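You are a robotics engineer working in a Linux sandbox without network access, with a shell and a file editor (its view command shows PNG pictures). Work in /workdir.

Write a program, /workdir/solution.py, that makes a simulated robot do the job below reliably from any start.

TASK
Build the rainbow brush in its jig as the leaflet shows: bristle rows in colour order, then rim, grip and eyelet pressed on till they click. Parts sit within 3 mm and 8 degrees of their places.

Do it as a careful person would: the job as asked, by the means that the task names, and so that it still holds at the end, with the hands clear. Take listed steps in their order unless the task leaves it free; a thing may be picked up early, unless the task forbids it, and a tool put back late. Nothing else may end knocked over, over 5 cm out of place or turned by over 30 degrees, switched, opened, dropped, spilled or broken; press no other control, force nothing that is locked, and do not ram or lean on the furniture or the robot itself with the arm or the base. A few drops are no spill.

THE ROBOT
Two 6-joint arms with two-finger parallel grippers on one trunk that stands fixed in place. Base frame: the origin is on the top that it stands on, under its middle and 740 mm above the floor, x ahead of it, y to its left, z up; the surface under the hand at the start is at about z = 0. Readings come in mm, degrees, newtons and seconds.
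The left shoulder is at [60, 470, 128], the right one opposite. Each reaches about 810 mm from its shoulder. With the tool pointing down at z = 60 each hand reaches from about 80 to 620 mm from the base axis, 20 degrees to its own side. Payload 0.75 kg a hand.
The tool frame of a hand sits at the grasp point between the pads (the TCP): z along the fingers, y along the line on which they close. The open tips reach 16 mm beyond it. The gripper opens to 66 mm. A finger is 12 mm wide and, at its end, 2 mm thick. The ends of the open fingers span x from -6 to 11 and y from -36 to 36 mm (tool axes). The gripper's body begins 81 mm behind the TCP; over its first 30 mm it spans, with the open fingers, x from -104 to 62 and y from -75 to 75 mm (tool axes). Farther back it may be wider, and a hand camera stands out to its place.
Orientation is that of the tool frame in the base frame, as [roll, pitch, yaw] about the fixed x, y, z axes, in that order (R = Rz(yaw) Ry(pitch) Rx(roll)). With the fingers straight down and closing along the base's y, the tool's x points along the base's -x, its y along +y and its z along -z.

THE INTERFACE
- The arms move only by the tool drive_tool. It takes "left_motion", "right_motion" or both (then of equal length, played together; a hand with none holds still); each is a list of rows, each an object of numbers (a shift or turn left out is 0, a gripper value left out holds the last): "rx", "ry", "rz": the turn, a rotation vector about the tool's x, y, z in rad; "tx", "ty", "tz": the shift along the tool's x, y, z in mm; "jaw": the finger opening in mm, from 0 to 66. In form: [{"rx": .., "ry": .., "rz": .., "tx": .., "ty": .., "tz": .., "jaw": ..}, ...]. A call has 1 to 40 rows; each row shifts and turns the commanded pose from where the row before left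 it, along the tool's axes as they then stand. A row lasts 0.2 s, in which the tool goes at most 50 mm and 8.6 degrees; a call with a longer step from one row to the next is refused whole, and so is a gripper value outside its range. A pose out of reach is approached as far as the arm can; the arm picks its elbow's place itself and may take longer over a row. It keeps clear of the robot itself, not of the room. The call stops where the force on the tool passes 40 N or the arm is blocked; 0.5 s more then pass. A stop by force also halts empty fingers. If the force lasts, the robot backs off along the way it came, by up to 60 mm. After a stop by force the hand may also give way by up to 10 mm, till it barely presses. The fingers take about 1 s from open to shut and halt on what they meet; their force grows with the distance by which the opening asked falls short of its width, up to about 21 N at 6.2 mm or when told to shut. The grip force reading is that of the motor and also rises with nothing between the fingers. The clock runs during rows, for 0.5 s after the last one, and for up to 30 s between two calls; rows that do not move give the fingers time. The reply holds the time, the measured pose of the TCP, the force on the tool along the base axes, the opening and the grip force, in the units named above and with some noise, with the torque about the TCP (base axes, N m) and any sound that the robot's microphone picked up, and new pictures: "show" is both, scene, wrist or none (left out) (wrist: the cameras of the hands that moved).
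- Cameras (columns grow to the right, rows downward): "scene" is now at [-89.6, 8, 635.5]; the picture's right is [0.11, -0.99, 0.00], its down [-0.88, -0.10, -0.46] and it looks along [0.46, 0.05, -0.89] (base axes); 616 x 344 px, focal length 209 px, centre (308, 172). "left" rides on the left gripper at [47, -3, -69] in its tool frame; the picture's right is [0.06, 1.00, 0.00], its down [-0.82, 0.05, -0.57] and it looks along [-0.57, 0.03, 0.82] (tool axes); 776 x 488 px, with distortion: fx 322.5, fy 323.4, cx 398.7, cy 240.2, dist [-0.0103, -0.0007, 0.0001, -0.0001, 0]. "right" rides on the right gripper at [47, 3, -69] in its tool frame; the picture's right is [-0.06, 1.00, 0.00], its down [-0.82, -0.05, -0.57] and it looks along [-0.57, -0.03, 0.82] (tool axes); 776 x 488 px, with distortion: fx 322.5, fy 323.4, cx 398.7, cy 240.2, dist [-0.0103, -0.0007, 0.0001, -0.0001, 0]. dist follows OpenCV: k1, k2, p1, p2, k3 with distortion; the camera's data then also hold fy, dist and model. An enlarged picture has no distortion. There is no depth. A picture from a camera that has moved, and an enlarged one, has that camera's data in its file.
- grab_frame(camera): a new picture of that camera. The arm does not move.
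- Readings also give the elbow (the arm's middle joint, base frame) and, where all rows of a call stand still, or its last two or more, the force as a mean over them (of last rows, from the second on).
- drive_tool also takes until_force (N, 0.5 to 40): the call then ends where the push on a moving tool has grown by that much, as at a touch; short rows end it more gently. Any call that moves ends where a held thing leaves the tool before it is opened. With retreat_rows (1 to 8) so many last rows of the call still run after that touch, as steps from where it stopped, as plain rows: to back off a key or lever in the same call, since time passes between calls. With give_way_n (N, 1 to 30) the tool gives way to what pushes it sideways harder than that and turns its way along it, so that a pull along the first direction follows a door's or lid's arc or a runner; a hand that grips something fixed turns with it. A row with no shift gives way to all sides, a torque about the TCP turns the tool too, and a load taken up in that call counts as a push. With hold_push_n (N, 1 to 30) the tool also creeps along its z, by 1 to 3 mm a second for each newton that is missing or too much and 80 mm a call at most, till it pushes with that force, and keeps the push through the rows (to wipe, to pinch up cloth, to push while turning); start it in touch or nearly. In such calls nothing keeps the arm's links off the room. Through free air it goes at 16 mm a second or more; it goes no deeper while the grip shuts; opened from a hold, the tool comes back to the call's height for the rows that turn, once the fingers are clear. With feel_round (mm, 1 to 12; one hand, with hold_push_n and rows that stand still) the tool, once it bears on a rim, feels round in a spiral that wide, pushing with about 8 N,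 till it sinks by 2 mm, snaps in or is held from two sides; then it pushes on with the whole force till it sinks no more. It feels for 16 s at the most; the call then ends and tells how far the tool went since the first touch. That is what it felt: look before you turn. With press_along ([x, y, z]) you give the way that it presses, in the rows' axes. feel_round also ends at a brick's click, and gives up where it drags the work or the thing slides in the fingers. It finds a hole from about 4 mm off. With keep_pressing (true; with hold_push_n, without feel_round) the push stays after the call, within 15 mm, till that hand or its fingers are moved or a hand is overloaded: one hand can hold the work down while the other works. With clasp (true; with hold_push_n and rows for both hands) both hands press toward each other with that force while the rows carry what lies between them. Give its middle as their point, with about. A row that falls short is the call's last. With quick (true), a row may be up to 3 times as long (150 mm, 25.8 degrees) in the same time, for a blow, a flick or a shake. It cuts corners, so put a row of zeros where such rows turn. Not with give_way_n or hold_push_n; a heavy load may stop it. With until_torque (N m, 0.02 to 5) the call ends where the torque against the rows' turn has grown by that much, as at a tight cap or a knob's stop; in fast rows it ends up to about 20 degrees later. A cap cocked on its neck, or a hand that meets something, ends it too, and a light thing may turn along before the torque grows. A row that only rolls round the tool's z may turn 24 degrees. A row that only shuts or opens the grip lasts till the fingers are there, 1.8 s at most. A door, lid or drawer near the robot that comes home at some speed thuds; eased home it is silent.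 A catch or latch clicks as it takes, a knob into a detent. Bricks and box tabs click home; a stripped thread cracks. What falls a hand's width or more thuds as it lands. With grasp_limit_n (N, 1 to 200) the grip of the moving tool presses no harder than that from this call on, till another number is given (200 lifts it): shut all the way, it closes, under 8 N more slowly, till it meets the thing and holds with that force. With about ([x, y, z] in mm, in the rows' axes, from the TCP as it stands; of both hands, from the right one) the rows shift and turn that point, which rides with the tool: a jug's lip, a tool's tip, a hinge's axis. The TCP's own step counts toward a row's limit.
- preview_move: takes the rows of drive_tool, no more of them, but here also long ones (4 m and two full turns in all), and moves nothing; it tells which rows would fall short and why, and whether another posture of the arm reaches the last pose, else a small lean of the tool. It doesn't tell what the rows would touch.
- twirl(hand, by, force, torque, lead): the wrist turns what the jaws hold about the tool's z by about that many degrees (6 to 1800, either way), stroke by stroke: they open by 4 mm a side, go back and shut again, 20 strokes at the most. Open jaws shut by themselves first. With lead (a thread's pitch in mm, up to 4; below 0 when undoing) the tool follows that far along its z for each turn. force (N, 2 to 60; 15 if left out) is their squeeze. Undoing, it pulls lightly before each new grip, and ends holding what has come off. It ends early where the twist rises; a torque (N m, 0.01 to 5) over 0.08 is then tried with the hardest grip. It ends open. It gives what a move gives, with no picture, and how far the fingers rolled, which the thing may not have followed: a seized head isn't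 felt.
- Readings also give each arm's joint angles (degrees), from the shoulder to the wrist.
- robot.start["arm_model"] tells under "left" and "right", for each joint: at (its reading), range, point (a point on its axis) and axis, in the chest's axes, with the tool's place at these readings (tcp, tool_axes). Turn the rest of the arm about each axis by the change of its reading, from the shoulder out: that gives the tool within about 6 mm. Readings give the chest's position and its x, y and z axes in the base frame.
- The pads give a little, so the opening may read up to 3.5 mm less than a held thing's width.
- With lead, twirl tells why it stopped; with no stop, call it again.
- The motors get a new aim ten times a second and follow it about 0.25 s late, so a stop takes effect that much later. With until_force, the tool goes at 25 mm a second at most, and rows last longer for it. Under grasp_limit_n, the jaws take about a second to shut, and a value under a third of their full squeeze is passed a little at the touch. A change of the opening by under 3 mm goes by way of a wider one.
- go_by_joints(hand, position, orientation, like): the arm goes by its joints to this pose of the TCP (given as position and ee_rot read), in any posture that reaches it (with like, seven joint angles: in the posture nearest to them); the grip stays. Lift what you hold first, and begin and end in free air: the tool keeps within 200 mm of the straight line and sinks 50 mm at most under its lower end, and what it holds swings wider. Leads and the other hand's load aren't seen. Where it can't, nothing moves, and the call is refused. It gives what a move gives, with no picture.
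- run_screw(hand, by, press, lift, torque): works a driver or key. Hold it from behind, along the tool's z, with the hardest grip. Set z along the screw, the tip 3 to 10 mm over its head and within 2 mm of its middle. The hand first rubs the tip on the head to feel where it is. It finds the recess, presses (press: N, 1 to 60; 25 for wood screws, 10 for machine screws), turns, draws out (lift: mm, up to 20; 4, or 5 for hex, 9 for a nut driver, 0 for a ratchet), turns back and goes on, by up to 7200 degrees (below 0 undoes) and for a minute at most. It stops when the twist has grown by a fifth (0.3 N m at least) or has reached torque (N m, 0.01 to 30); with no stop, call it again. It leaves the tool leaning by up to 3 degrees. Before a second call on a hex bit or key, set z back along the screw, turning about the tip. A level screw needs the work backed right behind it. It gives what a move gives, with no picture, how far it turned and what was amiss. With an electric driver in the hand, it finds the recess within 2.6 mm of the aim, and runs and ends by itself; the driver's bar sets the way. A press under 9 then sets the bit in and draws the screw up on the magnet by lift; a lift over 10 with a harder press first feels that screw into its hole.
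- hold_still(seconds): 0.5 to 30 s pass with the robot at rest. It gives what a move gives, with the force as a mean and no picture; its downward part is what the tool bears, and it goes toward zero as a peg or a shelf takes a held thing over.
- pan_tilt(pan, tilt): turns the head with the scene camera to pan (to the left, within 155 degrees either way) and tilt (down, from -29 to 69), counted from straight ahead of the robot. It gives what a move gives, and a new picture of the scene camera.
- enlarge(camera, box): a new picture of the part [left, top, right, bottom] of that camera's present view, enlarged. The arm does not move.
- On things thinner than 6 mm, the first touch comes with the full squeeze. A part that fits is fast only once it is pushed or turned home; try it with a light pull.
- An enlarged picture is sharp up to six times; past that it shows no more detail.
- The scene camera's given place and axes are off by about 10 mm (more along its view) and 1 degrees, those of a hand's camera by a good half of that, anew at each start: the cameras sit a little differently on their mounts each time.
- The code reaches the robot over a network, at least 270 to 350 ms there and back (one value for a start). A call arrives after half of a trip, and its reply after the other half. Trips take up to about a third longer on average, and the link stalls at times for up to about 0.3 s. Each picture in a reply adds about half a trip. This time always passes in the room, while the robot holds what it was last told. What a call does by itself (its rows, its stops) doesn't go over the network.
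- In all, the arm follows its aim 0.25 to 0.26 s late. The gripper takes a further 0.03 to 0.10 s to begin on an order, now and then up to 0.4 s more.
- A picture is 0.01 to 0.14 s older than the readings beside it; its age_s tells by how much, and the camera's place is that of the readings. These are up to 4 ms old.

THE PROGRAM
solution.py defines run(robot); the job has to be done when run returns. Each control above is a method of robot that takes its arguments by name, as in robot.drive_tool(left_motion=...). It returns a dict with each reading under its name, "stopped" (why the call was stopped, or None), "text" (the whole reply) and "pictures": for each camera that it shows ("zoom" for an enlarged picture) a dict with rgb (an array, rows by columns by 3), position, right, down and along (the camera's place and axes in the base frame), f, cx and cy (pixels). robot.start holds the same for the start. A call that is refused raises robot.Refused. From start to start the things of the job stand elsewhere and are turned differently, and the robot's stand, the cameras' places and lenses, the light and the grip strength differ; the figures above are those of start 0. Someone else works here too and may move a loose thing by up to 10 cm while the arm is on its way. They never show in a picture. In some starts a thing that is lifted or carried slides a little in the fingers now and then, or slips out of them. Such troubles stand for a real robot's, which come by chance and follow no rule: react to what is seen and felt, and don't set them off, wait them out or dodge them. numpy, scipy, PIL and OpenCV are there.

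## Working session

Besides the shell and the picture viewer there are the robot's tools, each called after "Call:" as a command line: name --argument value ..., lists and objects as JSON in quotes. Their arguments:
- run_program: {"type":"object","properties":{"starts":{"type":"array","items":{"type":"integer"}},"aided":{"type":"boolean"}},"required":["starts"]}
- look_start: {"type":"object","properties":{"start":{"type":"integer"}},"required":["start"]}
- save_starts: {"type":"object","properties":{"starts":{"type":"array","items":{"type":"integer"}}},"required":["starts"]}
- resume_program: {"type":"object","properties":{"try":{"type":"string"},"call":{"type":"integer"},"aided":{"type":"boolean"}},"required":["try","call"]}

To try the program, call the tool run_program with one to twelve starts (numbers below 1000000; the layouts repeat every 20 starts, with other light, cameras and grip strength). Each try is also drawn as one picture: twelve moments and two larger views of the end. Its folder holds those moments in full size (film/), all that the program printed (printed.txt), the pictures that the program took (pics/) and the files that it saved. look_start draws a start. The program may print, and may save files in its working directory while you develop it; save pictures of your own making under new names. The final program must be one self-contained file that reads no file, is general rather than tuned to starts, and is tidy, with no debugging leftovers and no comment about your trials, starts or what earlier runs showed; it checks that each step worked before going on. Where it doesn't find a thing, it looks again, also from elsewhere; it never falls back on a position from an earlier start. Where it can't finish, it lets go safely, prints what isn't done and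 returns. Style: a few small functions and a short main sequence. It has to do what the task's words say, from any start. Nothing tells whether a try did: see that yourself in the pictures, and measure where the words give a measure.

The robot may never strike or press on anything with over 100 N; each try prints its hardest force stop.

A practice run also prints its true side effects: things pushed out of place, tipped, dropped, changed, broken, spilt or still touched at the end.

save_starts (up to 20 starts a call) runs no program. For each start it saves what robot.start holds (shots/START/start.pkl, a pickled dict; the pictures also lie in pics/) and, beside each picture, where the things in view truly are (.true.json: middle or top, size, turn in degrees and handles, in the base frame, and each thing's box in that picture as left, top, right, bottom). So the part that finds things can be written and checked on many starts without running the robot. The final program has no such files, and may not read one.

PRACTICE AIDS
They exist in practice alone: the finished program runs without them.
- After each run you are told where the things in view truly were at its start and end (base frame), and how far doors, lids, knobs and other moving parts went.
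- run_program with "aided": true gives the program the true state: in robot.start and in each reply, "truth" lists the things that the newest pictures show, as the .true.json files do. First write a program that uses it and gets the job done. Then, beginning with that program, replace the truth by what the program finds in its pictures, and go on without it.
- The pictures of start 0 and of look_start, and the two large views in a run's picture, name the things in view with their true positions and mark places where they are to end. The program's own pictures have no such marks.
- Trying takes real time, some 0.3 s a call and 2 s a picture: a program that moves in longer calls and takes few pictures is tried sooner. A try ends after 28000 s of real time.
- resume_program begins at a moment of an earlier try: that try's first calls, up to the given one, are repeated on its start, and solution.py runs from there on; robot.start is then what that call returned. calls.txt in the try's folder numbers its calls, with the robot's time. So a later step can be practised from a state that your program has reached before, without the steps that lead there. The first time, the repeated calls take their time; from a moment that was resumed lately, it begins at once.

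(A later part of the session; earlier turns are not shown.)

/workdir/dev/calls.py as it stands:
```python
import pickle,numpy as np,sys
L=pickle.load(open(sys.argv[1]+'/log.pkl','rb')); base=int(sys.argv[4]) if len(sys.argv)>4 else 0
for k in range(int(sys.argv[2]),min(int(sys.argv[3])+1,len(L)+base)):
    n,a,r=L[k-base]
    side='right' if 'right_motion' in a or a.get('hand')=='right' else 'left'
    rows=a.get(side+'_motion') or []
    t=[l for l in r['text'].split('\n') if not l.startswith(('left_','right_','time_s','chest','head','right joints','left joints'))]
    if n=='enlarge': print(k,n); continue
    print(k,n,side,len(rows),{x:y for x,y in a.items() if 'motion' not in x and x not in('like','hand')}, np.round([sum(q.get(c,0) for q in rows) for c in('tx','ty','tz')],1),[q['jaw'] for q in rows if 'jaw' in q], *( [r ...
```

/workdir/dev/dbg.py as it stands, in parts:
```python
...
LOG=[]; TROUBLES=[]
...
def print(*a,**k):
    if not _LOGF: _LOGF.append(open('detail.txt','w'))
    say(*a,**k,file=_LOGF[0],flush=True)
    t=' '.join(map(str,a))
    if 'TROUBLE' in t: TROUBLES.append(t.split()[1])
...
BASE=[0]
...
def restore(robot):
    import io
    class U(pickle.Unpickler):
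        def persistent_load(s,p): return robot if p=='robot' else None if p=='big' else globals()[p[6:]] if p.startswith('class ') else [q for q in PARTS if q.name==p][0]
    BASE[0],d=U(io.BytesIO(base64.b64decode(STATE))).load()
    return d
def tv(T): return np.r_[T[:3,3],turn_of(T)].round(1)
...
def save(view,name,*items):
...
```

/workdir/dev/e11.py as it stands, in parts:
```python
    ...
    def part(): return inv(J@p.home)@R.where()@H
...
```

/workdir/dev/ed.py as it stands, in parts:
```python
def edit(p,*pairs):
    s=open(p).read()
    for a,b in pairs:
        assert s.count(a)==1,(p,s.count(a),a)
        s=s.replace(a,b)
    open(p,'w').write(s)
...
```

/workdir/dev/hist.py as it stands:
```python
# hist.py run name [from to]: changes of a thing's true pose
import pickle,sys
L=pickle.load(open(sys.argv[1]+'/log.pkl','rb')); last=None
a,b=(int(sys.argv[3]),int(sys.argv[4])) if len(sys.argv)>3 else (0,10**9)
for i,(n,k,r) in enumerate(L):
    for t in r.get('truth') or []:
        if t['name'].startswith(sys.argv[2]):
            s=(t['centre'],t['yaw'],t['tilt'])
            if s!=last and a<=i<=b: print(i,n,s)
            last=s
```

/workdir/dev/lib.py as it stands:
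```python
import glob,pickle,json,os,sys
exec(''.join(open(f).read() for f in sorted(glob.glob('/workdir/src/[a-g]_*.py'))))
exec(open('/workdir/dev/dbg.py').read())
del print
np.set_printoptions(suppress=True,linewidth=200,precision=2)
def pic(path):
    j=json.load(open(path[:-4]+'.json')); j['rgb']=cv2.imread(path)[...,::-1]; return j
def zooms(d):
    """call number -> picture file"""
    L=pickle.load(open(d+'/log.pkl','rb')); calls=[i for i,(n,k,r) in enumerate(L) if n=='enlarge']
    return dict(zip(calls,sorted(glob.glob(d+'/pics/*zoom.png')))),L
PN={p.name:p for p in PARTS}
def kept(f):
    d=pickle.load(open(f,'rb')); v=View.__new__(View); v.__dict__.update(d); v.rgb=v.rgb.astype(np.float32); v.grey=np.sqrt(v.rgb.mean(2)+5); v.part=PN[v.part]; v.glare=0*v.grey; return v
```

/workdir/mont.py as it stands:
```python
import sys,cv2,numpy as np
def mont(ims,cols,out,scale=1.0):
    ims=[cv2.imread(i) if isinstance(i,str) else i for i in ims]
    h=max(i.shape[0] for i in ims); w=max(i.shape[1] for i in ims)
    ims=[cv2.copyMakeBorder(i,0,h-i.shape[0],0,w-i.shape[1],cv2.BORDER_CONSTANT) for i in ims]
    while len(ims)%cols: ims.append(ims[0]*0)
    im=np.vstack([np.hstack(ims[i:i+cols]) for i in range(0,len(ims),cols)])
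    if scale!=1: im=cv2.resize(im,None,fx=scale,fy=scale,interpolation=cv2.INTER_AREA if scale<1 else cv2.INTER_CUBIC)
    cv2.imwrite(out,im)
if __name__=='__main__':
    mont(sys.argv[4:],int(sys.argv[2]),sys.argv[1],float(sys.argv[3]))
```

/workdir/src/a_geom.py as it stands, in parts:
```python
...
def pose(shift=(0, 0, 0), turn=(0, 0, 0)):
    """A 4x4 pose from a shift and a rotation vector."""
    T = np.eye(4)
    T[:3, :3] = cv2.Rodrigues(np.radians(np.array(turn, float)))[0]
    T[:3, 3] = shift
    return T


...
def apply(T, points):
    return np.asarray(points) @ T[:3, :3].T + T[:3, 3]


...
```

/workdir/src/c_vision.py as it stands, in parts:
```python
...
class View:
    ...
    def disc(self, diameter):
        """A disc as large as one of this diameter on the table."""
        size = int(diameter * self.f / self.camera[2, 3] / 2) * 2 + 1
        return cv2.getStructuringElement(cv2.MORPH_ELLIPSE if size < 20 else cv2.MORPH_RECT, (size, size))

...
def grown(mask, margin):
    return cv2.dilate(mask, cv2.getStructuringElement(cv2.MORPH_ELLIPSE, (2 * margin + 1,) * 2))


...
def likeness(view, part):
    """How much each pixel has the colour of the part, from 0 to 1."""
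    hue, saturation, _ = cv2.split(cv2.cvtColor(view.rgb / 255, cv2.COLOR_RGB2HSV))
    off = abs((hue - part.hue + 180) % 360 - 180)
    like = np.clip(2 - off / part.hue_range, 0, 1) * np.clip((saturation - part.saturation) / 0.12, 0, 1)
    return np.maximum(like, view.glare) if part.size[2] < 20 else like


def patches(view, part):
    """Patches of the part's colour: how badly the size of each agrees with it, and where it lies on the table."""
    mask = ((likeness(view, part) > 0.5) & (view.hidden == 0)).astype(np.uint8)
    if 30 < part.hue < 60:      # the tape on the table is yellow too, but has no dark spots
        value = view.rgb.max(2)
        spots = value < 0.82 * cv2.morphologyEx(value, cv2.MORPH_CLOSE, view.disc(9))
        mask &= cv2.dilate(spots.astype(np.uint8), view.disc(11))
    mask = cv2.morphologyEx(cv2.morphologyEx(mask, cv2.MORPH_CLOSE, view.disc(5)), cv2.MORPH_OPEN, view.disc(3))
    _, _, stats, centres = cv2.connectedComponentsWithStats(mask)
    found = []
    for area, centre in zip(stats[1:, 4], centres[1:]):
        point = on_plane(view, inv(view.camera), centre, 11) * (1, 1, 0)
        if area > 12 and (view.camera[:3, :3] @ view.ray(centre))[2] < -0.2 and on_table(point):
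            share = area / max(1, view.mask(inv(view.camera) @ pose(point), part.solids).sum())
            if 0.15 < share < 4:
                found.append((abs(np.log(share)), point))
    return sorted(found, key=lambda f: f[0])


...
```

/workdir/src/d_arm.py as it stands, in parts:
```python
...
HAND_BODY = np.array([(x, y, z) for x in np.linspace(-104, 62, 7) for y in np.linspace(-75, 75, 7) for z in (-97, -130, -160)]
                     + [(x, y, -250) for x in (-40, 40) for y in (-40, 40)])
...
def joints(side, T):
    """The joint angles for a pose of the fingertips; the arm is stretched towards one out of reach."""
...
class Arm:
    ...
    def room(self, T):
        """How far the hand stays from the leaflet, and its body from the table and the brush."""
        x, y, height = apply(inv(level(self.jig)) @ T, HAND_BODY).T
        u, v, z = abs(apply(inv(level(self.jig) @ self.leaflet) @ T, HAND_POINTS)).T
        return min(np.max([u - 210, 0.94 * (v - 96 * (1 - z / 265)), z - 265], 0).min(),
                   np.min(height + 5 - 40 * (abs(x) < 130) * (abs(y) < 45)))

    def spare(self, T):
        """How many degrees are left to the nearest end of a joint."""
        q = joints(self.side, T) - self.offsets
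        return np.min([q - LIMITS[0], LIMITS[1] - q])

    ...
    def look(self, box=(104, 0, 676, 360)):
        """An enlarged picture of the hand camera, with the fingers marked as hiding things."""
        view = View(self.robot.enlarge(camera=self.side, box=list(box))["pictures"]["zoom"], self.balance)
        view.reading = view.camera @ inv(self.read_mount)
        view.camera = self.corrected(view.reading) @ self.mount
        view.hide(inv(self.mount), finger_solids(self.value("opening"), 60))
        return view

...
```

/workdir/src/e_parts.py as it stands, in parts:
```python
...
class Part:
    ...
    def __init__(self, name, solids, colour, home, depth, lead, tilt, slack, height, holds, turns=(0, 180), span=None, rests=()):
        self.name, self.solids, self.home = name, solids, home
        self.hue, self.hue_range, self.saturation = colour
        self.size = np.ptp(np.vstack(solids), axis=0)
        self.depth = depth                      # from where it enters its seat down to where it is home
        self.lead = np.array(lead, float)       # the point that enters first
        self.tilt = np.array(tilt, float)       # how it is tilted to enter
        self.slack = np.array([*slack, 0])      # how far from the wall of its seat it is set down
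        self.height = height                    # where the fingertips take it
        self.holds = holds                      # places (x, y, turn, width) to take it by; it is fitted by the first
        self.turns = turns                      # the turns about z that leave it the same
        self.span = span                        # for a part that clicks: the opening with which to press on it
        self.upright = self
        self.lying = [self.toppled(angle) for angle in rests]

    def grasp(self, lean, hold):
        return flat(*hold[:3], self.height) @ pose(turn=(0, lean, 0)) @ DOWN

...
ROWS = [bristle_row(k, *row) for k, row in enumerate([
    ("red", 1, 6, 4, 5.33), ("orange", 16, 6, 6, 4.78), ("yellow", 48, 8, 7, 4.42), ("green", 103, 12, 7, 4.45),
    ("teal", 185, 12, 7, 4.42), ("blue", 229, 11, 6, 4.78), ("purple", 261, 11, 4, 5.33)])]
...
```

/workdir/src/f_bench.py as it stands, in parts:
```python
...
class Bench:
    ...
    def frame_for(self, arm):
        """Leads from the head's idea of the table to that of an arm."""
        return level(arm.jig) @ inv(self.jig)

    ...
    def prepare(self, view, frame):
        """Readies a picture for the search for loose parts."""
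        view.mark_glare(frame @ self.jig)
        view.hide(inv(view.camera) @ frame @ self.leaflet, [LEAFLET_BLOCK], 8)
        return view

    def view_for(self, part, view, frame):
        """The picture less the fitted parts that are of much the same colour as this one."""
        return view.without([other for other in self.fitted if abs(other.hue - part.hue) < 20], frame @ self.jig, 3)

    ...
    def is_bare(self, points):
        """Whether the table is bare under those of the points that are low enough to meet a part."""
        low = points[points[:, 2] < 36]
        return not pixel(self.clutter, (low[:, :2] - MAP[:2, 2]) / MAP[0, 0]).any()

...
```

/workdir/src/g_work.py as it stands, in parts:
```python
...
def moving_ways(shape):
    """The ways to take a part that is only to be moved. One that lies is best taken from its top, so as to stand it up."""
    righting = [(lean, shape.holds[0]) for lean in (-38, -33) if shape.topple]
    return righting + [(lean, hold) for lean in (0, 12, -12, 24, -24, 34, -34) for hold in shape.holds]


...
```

```bash
cd /workdir && grep -n "find\|TROUBLE\|survey\|DROPPED\|row:" runs/043_start119/detail.txt | tail -40 | cut -c1-200 | sed 's/  */ /g' | head -24; echo; grep -n "find\|TROUBLE\|survey\|DROPPED\|row:" runs/043_start127/detail.txt | cut -c1-200 | sed 's/  */ /g' | sed -n 1,30p
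```

```text
247: find 593 ['0 0.28', '94 0.19', '0 0.07', '94 0.02'] [404.2 99.3 1.9 0. 0. 139.5] tilt 0 [([404.0, 104.0, 18.0], 141.0, 110)]
252: find 603 ['0 0.29', '94 0.16', '0 0.28', '94 0.04'] [402.9 133.6 1. 0. 0. 140.4] tilt 0 [([404.0, 104.0, 18.0], 141.0, 110)]
254:teal bristle row: the teal bristle row is not found where an arm can take it
255: TROUBLE 658 [([404.0, 104.0, 18.0], 141.0, 110)]
265:survey 676 {'teal ': ([427.0, 120.0], 1), 'blue ': ([447.0, -417.0], 1), 'purpl': ([550.0, 219.0], 1), 'brush': ([125.0, -168.0], 3), 'handl': ([144.0, 114.0], 3), 'hangi': ([554.0, -388.0], 6)}
270: find 682 ['0 0.18', '94 0.31', '0 0.02', '94 0.27'] [ 415.7 91.1 -0.7 -0. -0. -162.4] tilt 0 [([404.0, 104.0, 18.0], 141.0, 110)]
275: find 686 ['0 0.31', '94 0.15', '0 0.14', '94 -0.05'] [410. 106. -1.5 0. 0. 140.1] tilt 0 [([404.0, 104.0, 18.0], 141.0, 110)]
280: find 696 ['0 0.44', '94 0.07', '0 0.18', '94 -0.02'] [402.5 134.4 -0.9 0. 0. 141.8] tilt 0 [([404.0, 104.0, 18.0], 141.0, 110)]
288: find 760 ['0 0.24', '94 0.33', '0 0.07', '94 0.25'] [ 414.5 91.6 0.7 -0. -0. -164.5] tilt 0 [([404.0, 104.0, 18.0], 141.0, 110)]
293: find 764 ['0 0.30', '94 0.14', '0 0.00', '94 -0.05'] [403.9 98.7 -0.1 0. 0. 139.5] tilt 0 [([404.0, 104.0, 18.0], 141.0, 110)]
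298: find 774 ['0 0.33', '94 0.17', '0 0.28', '94 0.05'] [398.6 127.3 2. 0. 0. 138.7] tilt 0 [([404.0, 104.0, 18.0], 141.0, 110)]
300:teal bristle row: the teal bristle row is not found where an arm can take it
301: TROUBLE 829 [([404.0, 104.0, 18.0], 141.0, 110)]
311:survey 847 {'teal ': ([428.0, 120.0], 1), 'blue ': ([447.0, -417.0], 1), 'purpl': ([550.0, 219.0], 1), 'brush': ([125.0, -168.0], 3), 'handl': ([144.0, 114.0], 3), 'hangi': ([554.0, -388.0], 5)}
316: find 853 ['0 0.16', '94 0.30', '0 -0.04', '94 0.23'] [ 416.1 90.3 -1.7 -0. -0. -162.9] tilt 0 [([404.0, 104.0, 18.0], 141.0, 110)]
321: find 857 ['0 0.33', '94 0.17', '0 0.16', '94 -0.06'] [410.6 106.2 -1.4 0. 0. 137.2] tilt 0 [([404.0, 104.0, 18.0], 141.0, 110)]
326: find 867 ['0 0.40', '94 0.08', '0 0.15', '94 -0.01'] [401.2 132.4 -0.6 0. 0. 141.4] tilt 0 [([404.0, 104.0, 18.0], 141.0, 110)]
331:teal bristle row: the teal bristle row is not found where an arm can take it
332: TROUBLE 976 [([404.0, 104.0, 18.0], 141.0, 110)]
342:survey 994 {'teal ': ([428.0, 121.0], 1), 'blue ': ([447.0, -417.0], 1), 'purpl': ([550.0, 219.0], 1), 'brush': ([125.0, -168.0], 3), 'handl': ([144.0, 114.0], 4), 'hangi': ([554.0, -388.0], 5)}
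347: find 1000 ['0 0.19', '94 0.33', '0 0.07', '94 0.22'] [ 415.4 91. 0.9 -0. -0. -162.4] tilt 0 [([404.0, 104.0, 18.0], 141.0, 110)]
352: find 1004 ['0 0.30', '94 0.16', '0 0.14', '94 -0.06'] [410.7 106.6 -1.8 0. 0. 140.3] tilt 0 [([404.0, 104.0, 18.0], 141.0, 110)]
357: find 1014 ['0 0.40', '94 0.07', '0 0.25', '94 -0.03'] [401.6 132.5 -1.3 0. 0. 141.1] tilt 0 [([404.0, 104.0, 18.0], 141.0, 110)]
363: find 1030 ['0 0.11', '94 0.20', '0 -0.04', '94 0.02'] [ 417.6 93.2 1.3 -0. -0. -147.4] tilt 0 [([404.0, 104.0, 18.0], 141.0, 110)]

3:survey 12 {'red b': ([306.0, 224.0], 1), 'orang': ([343.0, -259.0], 1), 'yello': ([68.0, 81.0], 4), 'green': ([152.0, -322.0], 1), 'teal ': ([254.0, 132.0], 1), 'blue ': ([208.0, -89.0], 1), 'purpl'
13: find 38 ['0 0.96'] [298.7 222.5 -0.5 0. 0. 38.9] tilt 0 [([292.0, 227.0, 14.0], -140.0, 0)]
16:red bristle row: dropped
17: TROUBLE 51 [([305.0, 146.0, 4.0], -149.0, 94)]
18:survey 68 {'red b': ([328.0, 148.0], 1), 'orang': ([343.0, -259.0], 2), 'yello': ([68.0, 81.0], 4), 'green': ([152.0, -322.0], 1), 'teal ': ([254.0, 132.0], 1), 'blue ': ([208.0, -89.0], 1), 'purpl
21: find 74 ['0 0.45', '94 0.78'] [ 319.2 145.5 -0.7 -0. -0. -150.6] tilt 0 [([305.0, 146.0, 4.0], -149.0, 94)]
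29: find 101 ['0 0.15', '94 0.84'] [258.5 197. -0.9 0. 0. 178.3] tilt 0 [([243.0, 202.0, 4.0], 179.0, 94)]
42: find 154 ['0 0.97'] [228. -21.3 0.4 0. 0. 28.4] tilt 0 [([220.0, -22.0, 14.0], -151.0, 0)]
62: find 184 ['0 1.00'] [ 336.7 -257. -1.2 0. 0. 72.5] tilt 0 [([329.0, -255.0, 14.0], -107.0, 0)]
65:orange bristle row: dropped
66: TROUBLE 198 [([374.0, -126.0, 10.0], 13.0, 93)]
70:survey 222 {'orang': ([386.0, -128.0], 1), 'yello': ([68.0, 81.0], 4), 'green': ([152.0, -322.0], 1), 'teal ': ([254.0, 132.0], 1), 'blue ': ([208.0, -90.0], 1), 'purpl': ([113.0, 21.0], 1), 'brush
75: find 229 ['0 0.27', '94 0.37', '0 0.24', '94 0.86'] [ 380.1 -137.9 6.5 15.5 15.6 90. ] tilt 20 [([374.0, -126.0, 10.0], 13.0, 93)]
80: find 240 ['0 0.15', '94 0.32', '0 0.01', '94 0.81'] [ 374.4 -143.1 7.5 15.4 14.4 89.7] tilt 19 [([374.0, -126.0, 10.0], 13.0, 93)]
86: find 261 ['0 0.30', '94 0.38', '0 0.24', '94 0.85'] [ 380.2 -138.3 6.5 15.6 15.6 90.1] tilt 20 [([374.0, -126.0, 10.0], 13.0, 93)]
91: find 271 ['0 0.14', '94 0.34', '0 -0.02', '94 0.81'] [ 374. -143.2 7.9 15.4 14.7 89.5] tilt 19 [([374.0, -126.0, 10.0], 13.0, 93)]
96:orange bristle row: the orange bristle row is not found where an arm can take it
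97: TROUBLE 360 [([374.0, -126.0, 10.0], 13.0, 93)]
101:survey 379 {'orang': ([388.0, -128.0], 1), 'yello': ([68.0, 81.0], 4), 'green': ([152.0, -322.0], 1), 'teal ': ([254.0, 132.0], 1), 'blue ': ([209.0, -90.0], 1), 'purpl': ([113.0, 21.0], 1), 'brus
106: find 386 ['0 0.23', '94 0.40', '0 0.19', '94 0.86'] [ 380.2 -138.2 6.5 15.3 15.7 90. ] tilt 20 [([374.0, -126.0, 10.0], 13.0, 93)]
111: find 397 ['0 0.15', '94 0.31', '0 0.01', '94 0.81'] [ 374.1 -143.2 7.7 15.4 14.6 89.6] tilt 19 [([374.0, -126.0, 10.0], 13.0, 93)]
117:orange bristle row: the orange bristle row is not found where an arm can take it
118: TROUBLE 504 [([374.0, -126.0, 10.0], 13.0, 93)]
122:survey 523 {'orang': ([388.0, -128.0], 1), 'yello': ([68.0, 81.0], 4), 'green': ([152.0, -322.0], 1), 'teal ': ([254.0, 132.0], 1), 'blue ': ([209.0, -90.0], 1), 'purpl': ([112.0, 21.0], 1), 'brus
127: find 530 ['0 0.23', '94 0.40', '0 0.21', '94 0.85'] [ 380.2 -138.1 6.4 15.3 15.7 90. ] tilt 20 [([374.0, -126.0, 10.0], 13.0, 93)]
132: find 541 ['0 0.15', '94 0.31', '0 0.01', '94 0.81'] [ 374. -143.1 7.7 15.4 14.5 89.5] tilt 19 [([374.0, -126.0, 10.0], 13.0, 93)]
138:orange bristle row: the orange bristle row is not found where an arm can take it
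139: TROUBLE 648 [([374.0, -126.0, 10.0], 13.0, 93)]
143:survey 667 {'orang': ([388.0, -128.0], 1), 'yello': ([68.0, 81.0], 4), 'green': ([152.0, -322.0], 1), 'teal ': ([254.0, 132.0], 1), 'blue ': ([209.0, -90.0], 1), 'purpl': ([113.0, 21.0], 1), 'brus
148: find 674 ['0 0.32', '94 0.39', '0 0.26', '94 0.85'] [ 380.4 -137.8 6.5 15.4 15.5 90. ] tilt 20 [([374.0, -126.0, 10.0], 13.0, 93)]
```

```bash
cd /workdir && cat > dev/t1.py <<'E'
exec(open('/workdir/dev/lib.py').read())
STATE=base64.b64encode(open('runs/043_start127/ck_orange.pkl','rb').read())
b=restore(None)['b']; arm=b.arms[1]
shape=P=ROWS[1].lying[0]; place=pose((380.1,-137.9,6.5),(15.5,15.6,90))
print(tv(arm.jig))
for lean,hold in moving_ways(shape):
    T=place@shape.grasp(lean,hold); 
    print(lean,hold[2],'spare %.0f room %.0f'%(arm.spare(T),arm.room(T)),joints('right',T).round(), b.is_bare(apply(inv(b.frame_for(arm))@T,HAND_BODY)))
E
python3 dev/t1.py; python3 dev/calls.py runs/043_start127 229 241; python3 mont.py v/a.jpg 3 0.8 runs/043_start127/o229_p94.jpg runs/043_start127/o240_p94.jpg runs/043_start119/o682_p94.jpg runs/043_start119/o686_p94.jpg runs/043_start119/o696_p94.jpg
```

```text
[327.4 -36.   -0.9   0.2  -0.1 -90.3]
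-38 180 spare -15 room -19 [ 51.  67.  26. -14. 127. -51.] False
-33 180 spare -6 room -21 [ 50.  61.  36. -10. 120. -49.] False
0 180 spare 28 room -30 [ 40.  39.  72.  12.  85. -54.] True
0 0 spare 28 room -33 [ 40.  39.  72.  12.  85. 126.] True
12 180 spare 33 room -31 [ 36.  34.  82.  22.  74. -61.] True
12 0 spare 19 room -33 [ 44.  46.  61.   4.  96. 130.] True
-12 180 spare 19 room -32 [ 44.  46.  61.   4.  96. -50.] True
-12 0 spare 33 room -33 [ 36.  34.  82.  22.  74. 119.] True
24 180 spare 35 room -33 [ 32.  31.  91.  34.  66. -71.] True
24 0 spare 6 room -32 [ 47.  54.  48.  -3. 109. 132.] True
-24 180 spare 6 room -26 [ 47.  54.  48.  -3. 109. -48.] False
-24 0 spare 35 room -33 [ 32.  31.  91.  34.  66. 109.] True
34 180 spare 23 room -33 [ 29.  29.  98.  46.  61. -82.] False
34 0 spare -7 room -29 [ 50.  62.  34. -10. 121. 131.] False
-34 180 spare -7 room -21 [ 50.  62.  34. -10. 121. -49.] False
-34 0 spare 23 room -33 [29. 29. 98. 46. 61. 98.] False
229 enlarge
230 preview_move right 1 {} [ 383.2 -174.6 -212.3] [] every row is in reach
231 preview_move right 39 {} [ 250.2 -427.  -217.8] [] every row is in reach
232 drive_tool right 40 {} [ 250.2 -427.  -217.8] [] [231.0, -562.5, 319.6] [-29.9, -27.7, 0.0, 98.6, 1.6, 109.8, -1.9] [0.8, -0.4, 1.4] 
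233 drive_tool right 1 {} [0. 0. 0.] [] [231.0, -562.5, 319.5] [-29.9, -27.7, 0.0, 98.6, 1.6, 109.8, -1.9] [0.9, -0.9, 1.1] 
234 grab_frame left 0 {'camera': 'scene'} [0 0 0] [] taken
235 go_by_joints left 0 {'position': [222.05014206805546, 573.2874600254999, 320.5784811944123], 'orientation': [177.91086260971545, -1.8614843249849824, -148.80008969067256]} [0 0 0] [] [222.4, 572.6, 316.5] [-30.3, -27.0, 0.0, 98.8, -2.1, 111.1, 0.2] [-0.2, -0.8, -1.0] 
236 preview_move left 1 {} [ 218.9 -616.5  209.7] [] every row is in reach
237 preview_move left 21 {} [-362.3 -698.5  239.3] [] every row is in reach
238 drive_tool left 40 {} [-374.3 -685.   245.7] [66.0] [348.1, -52.4, 84.6] [61.7, 40.6, 0.0, 57.5, -2.0, 64.8, 0.0] [-4.3, 7.6, -1.0] 
239 drive_tool left 4 {} [-1.  -5.4 -1.8] [] [343.9, -56.9, 82.6] [62.3, 41.1, 0.0, 56.9, -2.2, 64.9, 0.1] [-0.7, 2.1, -1.2] 
240 enlarge
241 grab_frame left 0 {'camera': 'scene'} [0 0 0] [] taken
```

View /workdir/v/a.jpg

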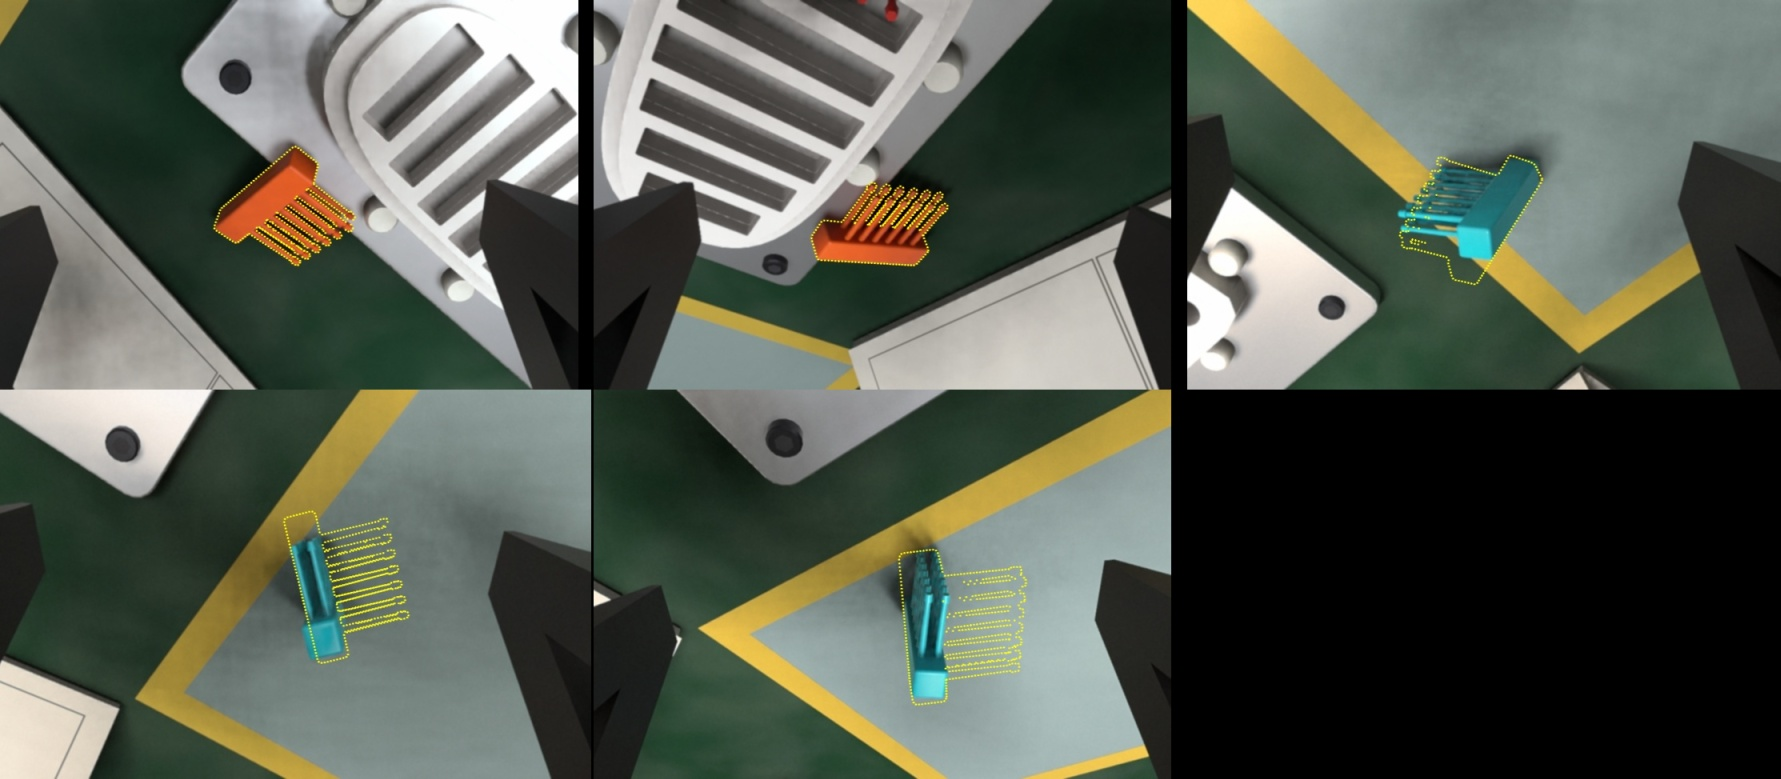

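```bash
cd /workdir && for s in 118 119 120 121 122 123 124 127; do grep -B2 "not where it was" runs/043_start$s/detail.txt | grep -v "^--" | cut -c1-150 | sed 's/  */ /g' | head -12 | sed "s/^/$s /"; done | head -60
```

```text
118  find 38 ['0 0.85'] [ 257.5 -201. -0.6 0. 0. 59.5] tilt 0 [([252.0, -200.0, 5.0], -120.0, 0)]
118  #43 brush 0.01 [ 258.5 -199.9 -0.3 0. 0. -121.2]
118 brush rim: the brush rim is not where it was
119  find 1044 ['0 0.46', '94 0.05', '0 0.29', '94 -0.05'] [397.7 127.5 -0. 0. 0. 142.7] tilt 0 [([404.0, 104.0, 18.0], 141.0, 110)]
119  #1052 teal 0.37 [403.5 132. 0.3 0. -0.1 150. ]
119 teal bristle row: the teal bristle row is not where it was
120  find 278 ['0 0.40', '32 0.32', '57 0.35', '90 0.50', '180 0.35', '0 0.33', '32 0.28', '57 0.27', '90 0.27', '180 0.20'] [ 243.5 -246.9 -1.7 0. 
120  #282 hanging 90 0.38 [ 243.1 -246.4 -2. 0.3 -0.1 141.9]
120 hanging eyelet: the hanging eyelet is not where it was
120  #307 hanging 90 0.65 [ 260. 298.4 7.2 1. 0.4 -130.9]
120  #309 hanging 90 0.59 [ 257.6 300.3 7.5 1.6 0.7 -130.7]
120 hanging eyelet: the hanging eyelet is not where it was
120  find 347 ['0 0.47', '32 0.39', '57 0.38', '90 0.41', '180 0.31', '0 0.41', '32 0.37', '57 0.30', '90 0.45', '180 0.28'] [231.1 45.5 0.2 0. 0
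120  #352 hanging 0.46 [232.6 31.1 -2.5 0.1 -0. 120. ]
120 hanging eyelet: the hanging eyelet is not where it was
120  find 373 ['0 0.48', '32 0.33', '57 0.35', '90 0.34', '180 0.27', '0 0.35', '32 0.37', '57 0.39', '90 0.40', '180 0.19'] [ 492. -404.2 -1.1 0. 
120  #383 hanging 0.40 [ 489.7 -404.7 -3.2 0. -0. 60. ]
120 hanging eyelet: the hanging eyelet is not where it was
122  find 519 ['0 0.38', '94 0.49', '0 0.16', '94 0.31'] [326.5 182.1 0.2 0. 0. 47.5] tilt 0 [([325.0, 175.0, 14.0], 47.0, 0)]
122  #523 yellow 94 0.39 [326.5 183.9 -0.2 -0. -0. 47.6]
122 yellow bristle row: the yellow bristle row is not where it was
122  find 553 ['0 0.36', '94 0.48', '0 0.16', '94 0.16'] [326.8 182. -0.1 0. 0. 47.3] tilt 0 [([325.0, 175.0, 14.0], 47.0, 0)]
122  #557 yellow 94 0.15 [326.5 181.6 2.1 0.5 -1. 47.3]
122 yellow bristle row: the yellow bristle row is not where it was
122  find 597 ['0 0.38', '94 0.17', '0 0.69', '94 0.04'] [ 302.6 -345.4 34.2 8. -9.4 89.7] tilt 11 [([325.0, 175.0, 14.0], 47.0, 0)]
122  #602 yellow 0.25 [ 316.3 -359.1 32.7 8.8 7.6 -89.9]
122 yellow bristle row: the yellow bristle row is not where it was
122  find 626 ['0 0.36', '94 0.48', '0 0.21', '94 0.26'] [326.6 181.8 -0.2 0. 0. 47.5] tilt 0 [([325.0, 175.0, 14.0], 47.0, 0)]
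122  #630 yellow 94 0.52 [326.4 183.6 0.3 -0.5 1. 47.6]
122 yellow bristle row: the yellow bristle row is not where it was
123  find 940 ['0 0.80'] [ 253.2 -107.1 8.2 0. 0. 77.1] tilt 0 [([252.0, -112.0, 12.0], 78.0, 14)]
123  #945 brush 0.50 [ 254.3 -106. 7.4 0.4 0.2 -102.8]
123 brush rim: the brush rim is not where it was
123  find 972 ['0 0.80'] [ 253.3 -107.3 8.2 0. 0. 77. ] tilt 0 [([252.0, -112.0, 12.0], 78.0, 14)]
123  #977 brush 0.59 [ 254. -105.9 6.6 0.5 0.4 -102.4]
123 brush rim: the brush rim is not where it was
123  find 1014 ['0 0.81'] [ 253.2 -107.3 8.4 0. 0. 77. ] tilt 0 [([252.0, -112.0, 12.0], 78.0, 14)]
123  #1019 brush 0.46 [ 254.4 -105.7 8.4 0.2 -0.1 -103.3]
123 brush rim: the brush rim is not where it was
123  find 1066 ['0 0.80'] [ 253. -107.3 8.6 0. 0. 77.1] tilt 0 [([252.0, -112.0, 12.0], 78.0, 14)]
123  #1071 brush 0.39 [ 255.1 -106.9 9.3 0.4 0.2 -103.9]
123 brush rim: the brush rim is not where it was
124  find 205 ['0 0.20', '94 0.97'] [239.8 -30.3 -0.3 0. 0. 151.6] tilt 0 [([239.0, -30.0, 4.0], 152.0, 94)]
124  #209 orange 94 0.53 [229.1 -27.3 -2.5 -0.3 -0.1 152.1]
124 orange bristle row: the orange bristle row is not where it was
124  find 236 ['0 0.20', '94 0.98'] [239.9 -30.6 0. 0. 0. 151.7] tilt 0 [([239.0, -30.0, 4.0], 152.0, 94)]
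124  #240 orange 94 0.54 [228.6 -27.5 -2. 0.1 -0.1 152. ]
124 orange bristle row: the orange bristle row is not where it was
124  find 544 ['0 0.11', '94 0.95'] [235.5 -87.5 -0.4 0. 0. 151.5] tilt 0 [([234.0, -86.0, 4.0], -29.0, 94)]
124  #548 green 94 0.49 [224.3 -84.4 -1.3 0. -0.2 152. ]
124 green bristle row: the green bristle row is not where it was
124  find 575 ['0 0.19', '94 0.96'] [235.1 -87.6 0.1 0. 0. 151.3] tilt 0 [([234.0, -86.0, 4.0], -29.0, 94)]
124  #579 green 94 0.00 [212.2 -92.9 0.1 -0. 0. 167.1]
124 green bristle row: the green bristle row is not where it was
```

```bash
cd /workdir && python3 mont.py v/a.jpg 3 0.8 runs/043_start124/o205_p94.jpg runs/043_start124/o209_p94.jpg runs/043_start124/o548_p94.jpg runs/043_start124/o579_p94.jpg runs/043_start122/o597_p.jpg runs/043_start120/o309_p90.jpg; python3 dev/calls.py runs/043_start124 205 210;  python3 dev/calls.py runs/043_start124 575 580; python3 dev/hist.py runs/043_start124 green 540 640
```

```text
205 enlarge
206 preview_move right 1 {} [-45.3  15.3  91. ] [] every row is in reach
207 preview_move right 28 {} [-78.2 -15.6  64.8] [] every row is in reach
208 drive_tool right 25 {} [-69.8 -15.9  50.1] [] [234.1, -21.6, 40.6] [82.8, 38.8, 0.0, 76.2, -36.3, 81.3, -58.9] [0.3, -0.1, 1.8] 
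209 enlarge
210 drive_tool right 3 {} [ 3.5 -1.  -6.8] [] [234.1, -22.1, 40.4] [82.8, 38.8, 0.0, 76.2, -36.3, 81.4, -58.9] [0.1, 0.3, -0.5] 
575 enlarge
576 preview_move right 1 {} [-44.    8.3  90.1] [] every row is in reach
577 preview_move right 28 {} [-67.6 -18.7  71.1] [] every row is in reach
578 drive_tool right 25 {} [-59.7 -19.1  54.7] [] [231.1, -78.1, 41.1] [80.6, 27.4, 0.0, 94.5, -33.4, 71.8, -57.4] [0.1, 1.3, 1.4] 
579 enlarge
580 drive_tool right 3 {} [ 2.4 -2.6 -5.8] [] [231.0, -77.9, 40.8] [80.6, 27.4, 0.0, 94.5, -33.4, 71.7, -57.3] [-0.6, 1.5, -0.7] 
578 drive_tool ([272.0, -167.0, 4.0], -40.0, 94)
616 drive_tool ([271.0, -168.0, 4.0], -43.0, 93)
617 preview_move ([270.0, -167.0, 4.0], -43.0, 93)
619 drive_tool ([279.0, -13.0, 15.0], -7.0, 93)
620 enlarge ([279.0, -13.0, 15.0], -8.0, 93)
621 drive_tool ([278.0, -13.0, 4.0], -11.0, 92)
622 drive_tool ([278.0, -12.0, 4.0], -3.0, 92)
623 drive_tool ([278.0, -12.0, 4.0], 1.0, 94)
```

View /workdir/v/a.jpg

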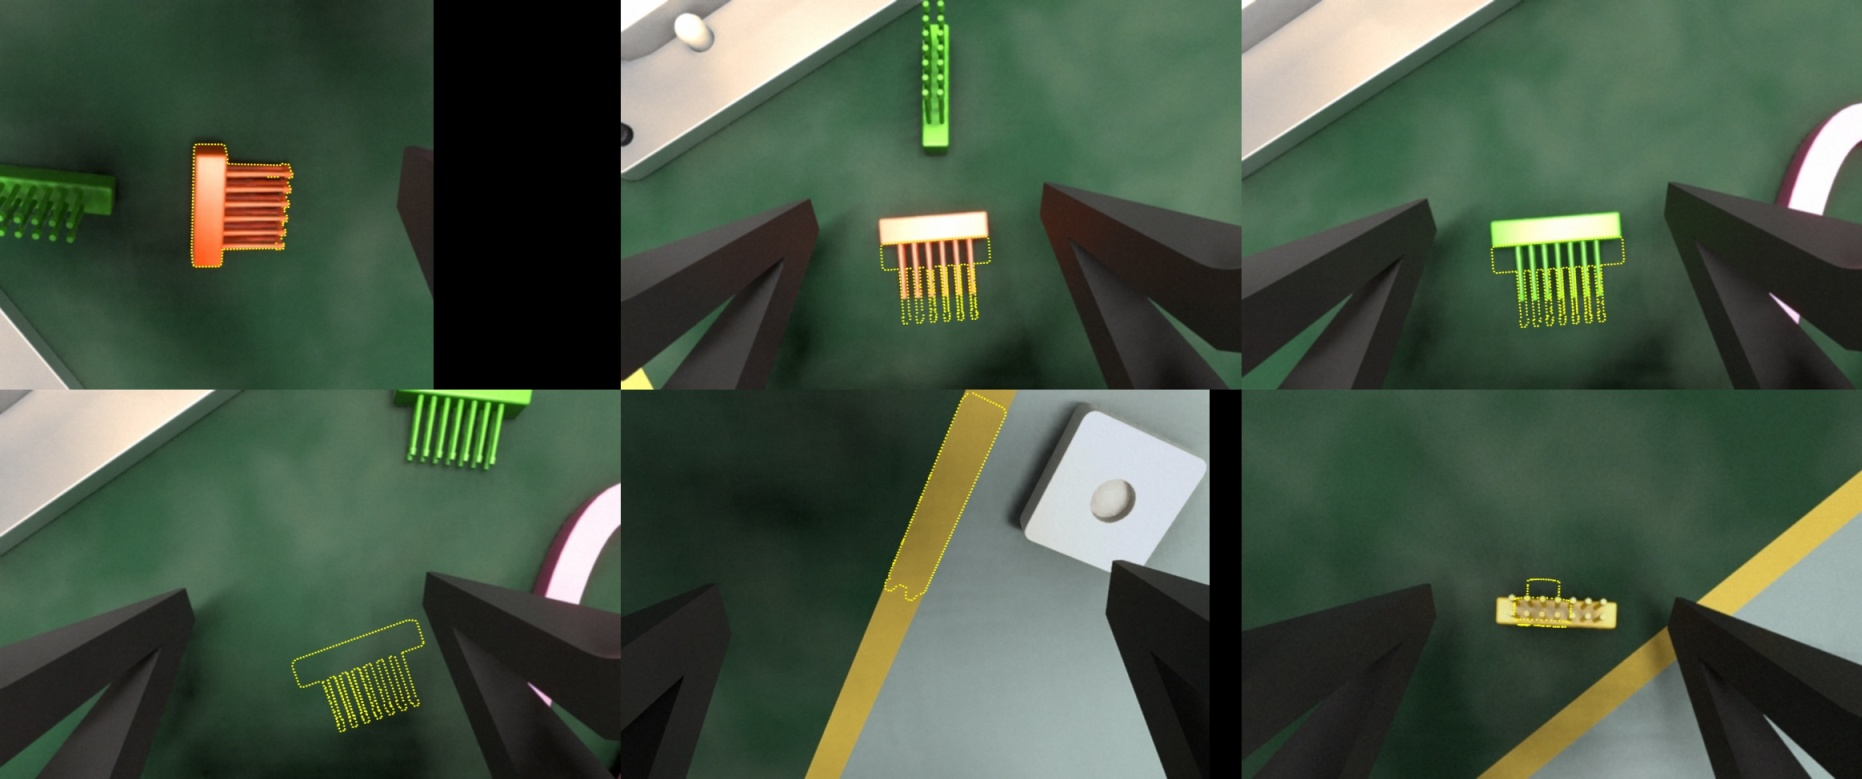

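```bash
cd /workdir && cat dev/ed.py && cp -r src old/src_ctx6 && python3 - <<'E'
exec(open('dev/ed.py').read())
edit('src/c_vision.py',
('''    return np.maximum(like, view.glare) if part.size[2] < 20 else like
''','''    return np.maximum(like, view.glare) if part.topple or part.size[2] < 20 else like


def spotted(view):
    """The pixels near small dark spots. The yellow parts have such spots; the yellow tape on the table has none."""
    value = view.rgb.max(2)
    spots = value < 0.82 * cv2.morphologyEx(value, cv2.MORPH_CLOSE, view.disc(9))
    return cv2.dilate(spots.astype(np.uint8), view.disc(11))


def hide_tape(view, part):
    """Keeps the tape from being taken for a yellow part."""
    if part.yellow:
        plain = (likeness(view, part) > 0.5) & (spotted(view) == 0)
        view.hidden |= grown(cv2.morphologyEx(plain.astype(np.uint8), cv2.MORPH_OPEN, view.disc(6)), 3)
'''),
('''    if 30 < part.hue < 60:      # the tape on the table is yellow too, but has no dark spots
        value = view.rgb.max(2)
        spots = value < 0.82 * cv2.morphologyEx(value, cv2.MORPH_CLOSE, view.disc(9))
        mask &= cv2.dilate(spots.astype(np.uint8), view.disc(11))
''','''    if part.yellow:
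        mask &= spotted(view)
'''))
edit('src/e_parts.py',
('''        self.size = np.ptp''','''        self.yellow = 30 < self.hue < 60
        self.size = np.ptp'''))
E
cat >> dev/lib.py <<'E'
def bench_of(f):
    global STATE
    STATE=base64.b64encode(open(f,'rb').read()); return restore(None)['b']
_Z={}
def view_at(run,call,b):
    """the hand camera's view of a call, with its arm"""
    if run not in _Z: _Z[run]=zooms(run)
    Z,L=_Z[run]; arm=[a for a in b.arms if a.side==L[call][1]['camera']][0]
    arm.reply=[r for n,k,r in L[:call] if arm.side+'_opening' in r][-1]
    p=dict(L[call][2]['pictures']['zoom'],rgb=cv2.imread(Z[call])[...,::-1])
    class R: enlarge=staticmethod(lambda **k: {'pictures':{'zoom':p}})
    arm.robot=R; LOG[:]=L[:call+1]; BASE[0]=0
    return arm.look(),arm
E
cat > dev/t1.py <<'E'
exec(open('/workdir/dev/lib.py').read())
r='runs/043_start122'; b=bench_of(r+'/ck_yellow.pkl'); part=ROWS[2]; ims=[]
for call,pt in ((519,(330,180,0)),(523,(330,180,0)),(553,(330,180,0)),(597,(305,-345,0)),(626,(330,180,0)),(630,(330,180,0))):
    v,arm=view_at(r,call,b); v=b.view_for(part,b.prepare(v,b.frame_for(arm)),b.frame_for(arm)); hide_tape(v,part)
    fits=[(f(v,s,np.array(pt,float)),s) for f in (fit_standing,fit_askew) for s in [part]+part.lying]
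    print(call,['%.2f'%f[0][1] for f in fits]); (T,sh),s=max(fits,key=lambda f:f[0][1]); print(tv(T))
    v.rgb[v.hidden>0]*=0.5; os.chdir('v'); save(v,'t',(inv(v.camera)@T,s)); os.chdir('..'); ims.append('v/o%03d_t.jpg'%call)
os.system('python3 mont.py v/a.jpg 3 0.7 '+' '.join(ims))
E
python3 dev/t1.py
```

```text
def edit(p,*pairs):
    s=open(p).read()
    for a,b in pairs:
        assert s.count(a)==1,(p,s.count(a),a)
        s=s.replace(a,b)
    open(p,'w').write(s)
def cut(p,a,b,new):
    s=open(p).read(); i=s.index(a); j=s.index(b,i+1) if b else len(s)
    open(p,'w').write(s[:i]+new+s[j:])
519 ['0.68', '0.45', '0.60', '0.14']
[331.2 170.3  -3.8   0.    0.   50.5]
523 ['0.84', '0.12', '0.08', '0.09']
[320.8 178.   -3.    0.    0.   51.2]
553 ['0.70', '0.45', '0.74', '0.15']
[311.9 195.8  27.9 -12.6  12.3  93.2]
597 ['0.48', '0.01', '1.00', '0.47']
[ 285.3 -345.4   34.2    9.6   -7.7   89.9]
626 ['0.71', '0.45', '0.58', '0.15']
[330.7 170.6  -2.5   0.    0.   50.5]
630 ['0.85', '0.15', '0.34', '0.12']
[319.5 179.5  -5.    0.    0.   51.1]
```

View /workdir/v/a.jpg

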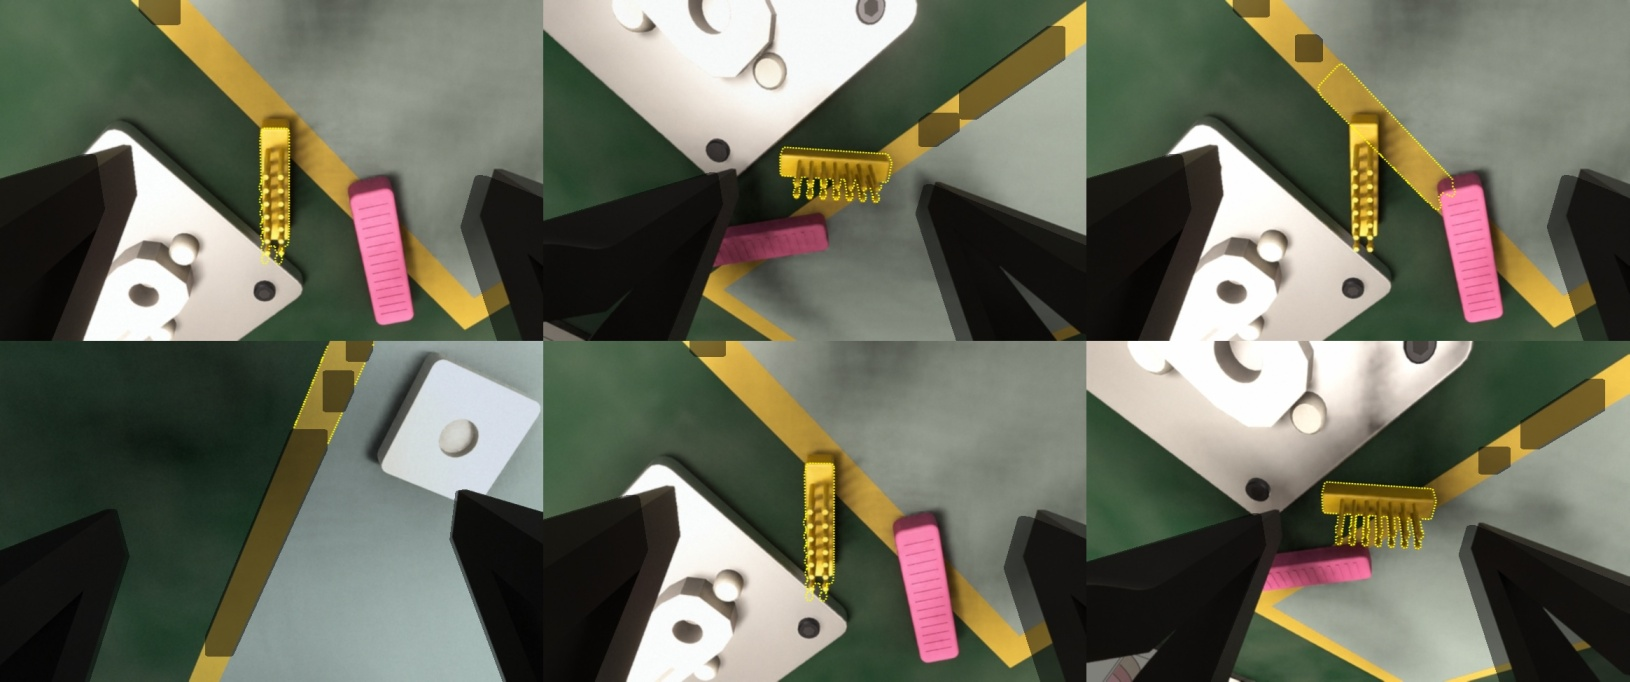

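```bash
cd /workdir && python3 - <<'E'
exec(open('dev/ed.py').read())
edit('src/c_vision.py',
('def spotted(view):','def spotted(view, size):'),
('spots.astype(np.uint8), view.disc(11))','spots.astype(np.uint8), view.disc(size))'),
('mask &= spotted(view)','mask &= spotted(view, 11)'),
('''        plain = (likeness(view, part) > 0.5) & (spotted(view) == 0)
        view.hidden |= grown(cv2.morphologyEx(plain.astype(np.uint8), cv2.MORPH_OPEN, view.disc(6)), 3)
''','''        plain = (likeness(view, ROWS[2]) > 0.3) > spotted(view, 18)
        view.hidden |= grown(cv2.morphologyEx(plain.astype(np.uint8), cv2.MORPH_OPEN, view.disc(4)), 5)
'''))
E
python3 dev/t1.py
```

```text
519 ['0.68', '0.45', '0.60', '0.14']
[331.2 170.3  -3.8   0.    0.   50.5]
523 ['0.84', '0.12', '0.30', '0.09']
[320.8 178.   -3.    0.    0.   51.2]
553 ['0.70', '0.45', '0.75', '0.15']
[308.8 195.6  27.6 -15.9   8.4  94. ]
597 ['0.51', '0.02', '1.00', '0.47']
[ 288.1 -345.4   34.2    9.5   -7.8   89.9]
626 ['0.71', '0.45', '0.58', '0.15']
[330.7 170.6  -2.5   0.    0.   50.5]
630 ['0.85', '0.15', '0.34', '0.12']
[319.5 179.5  -5.    0.    0.   51.1]
```

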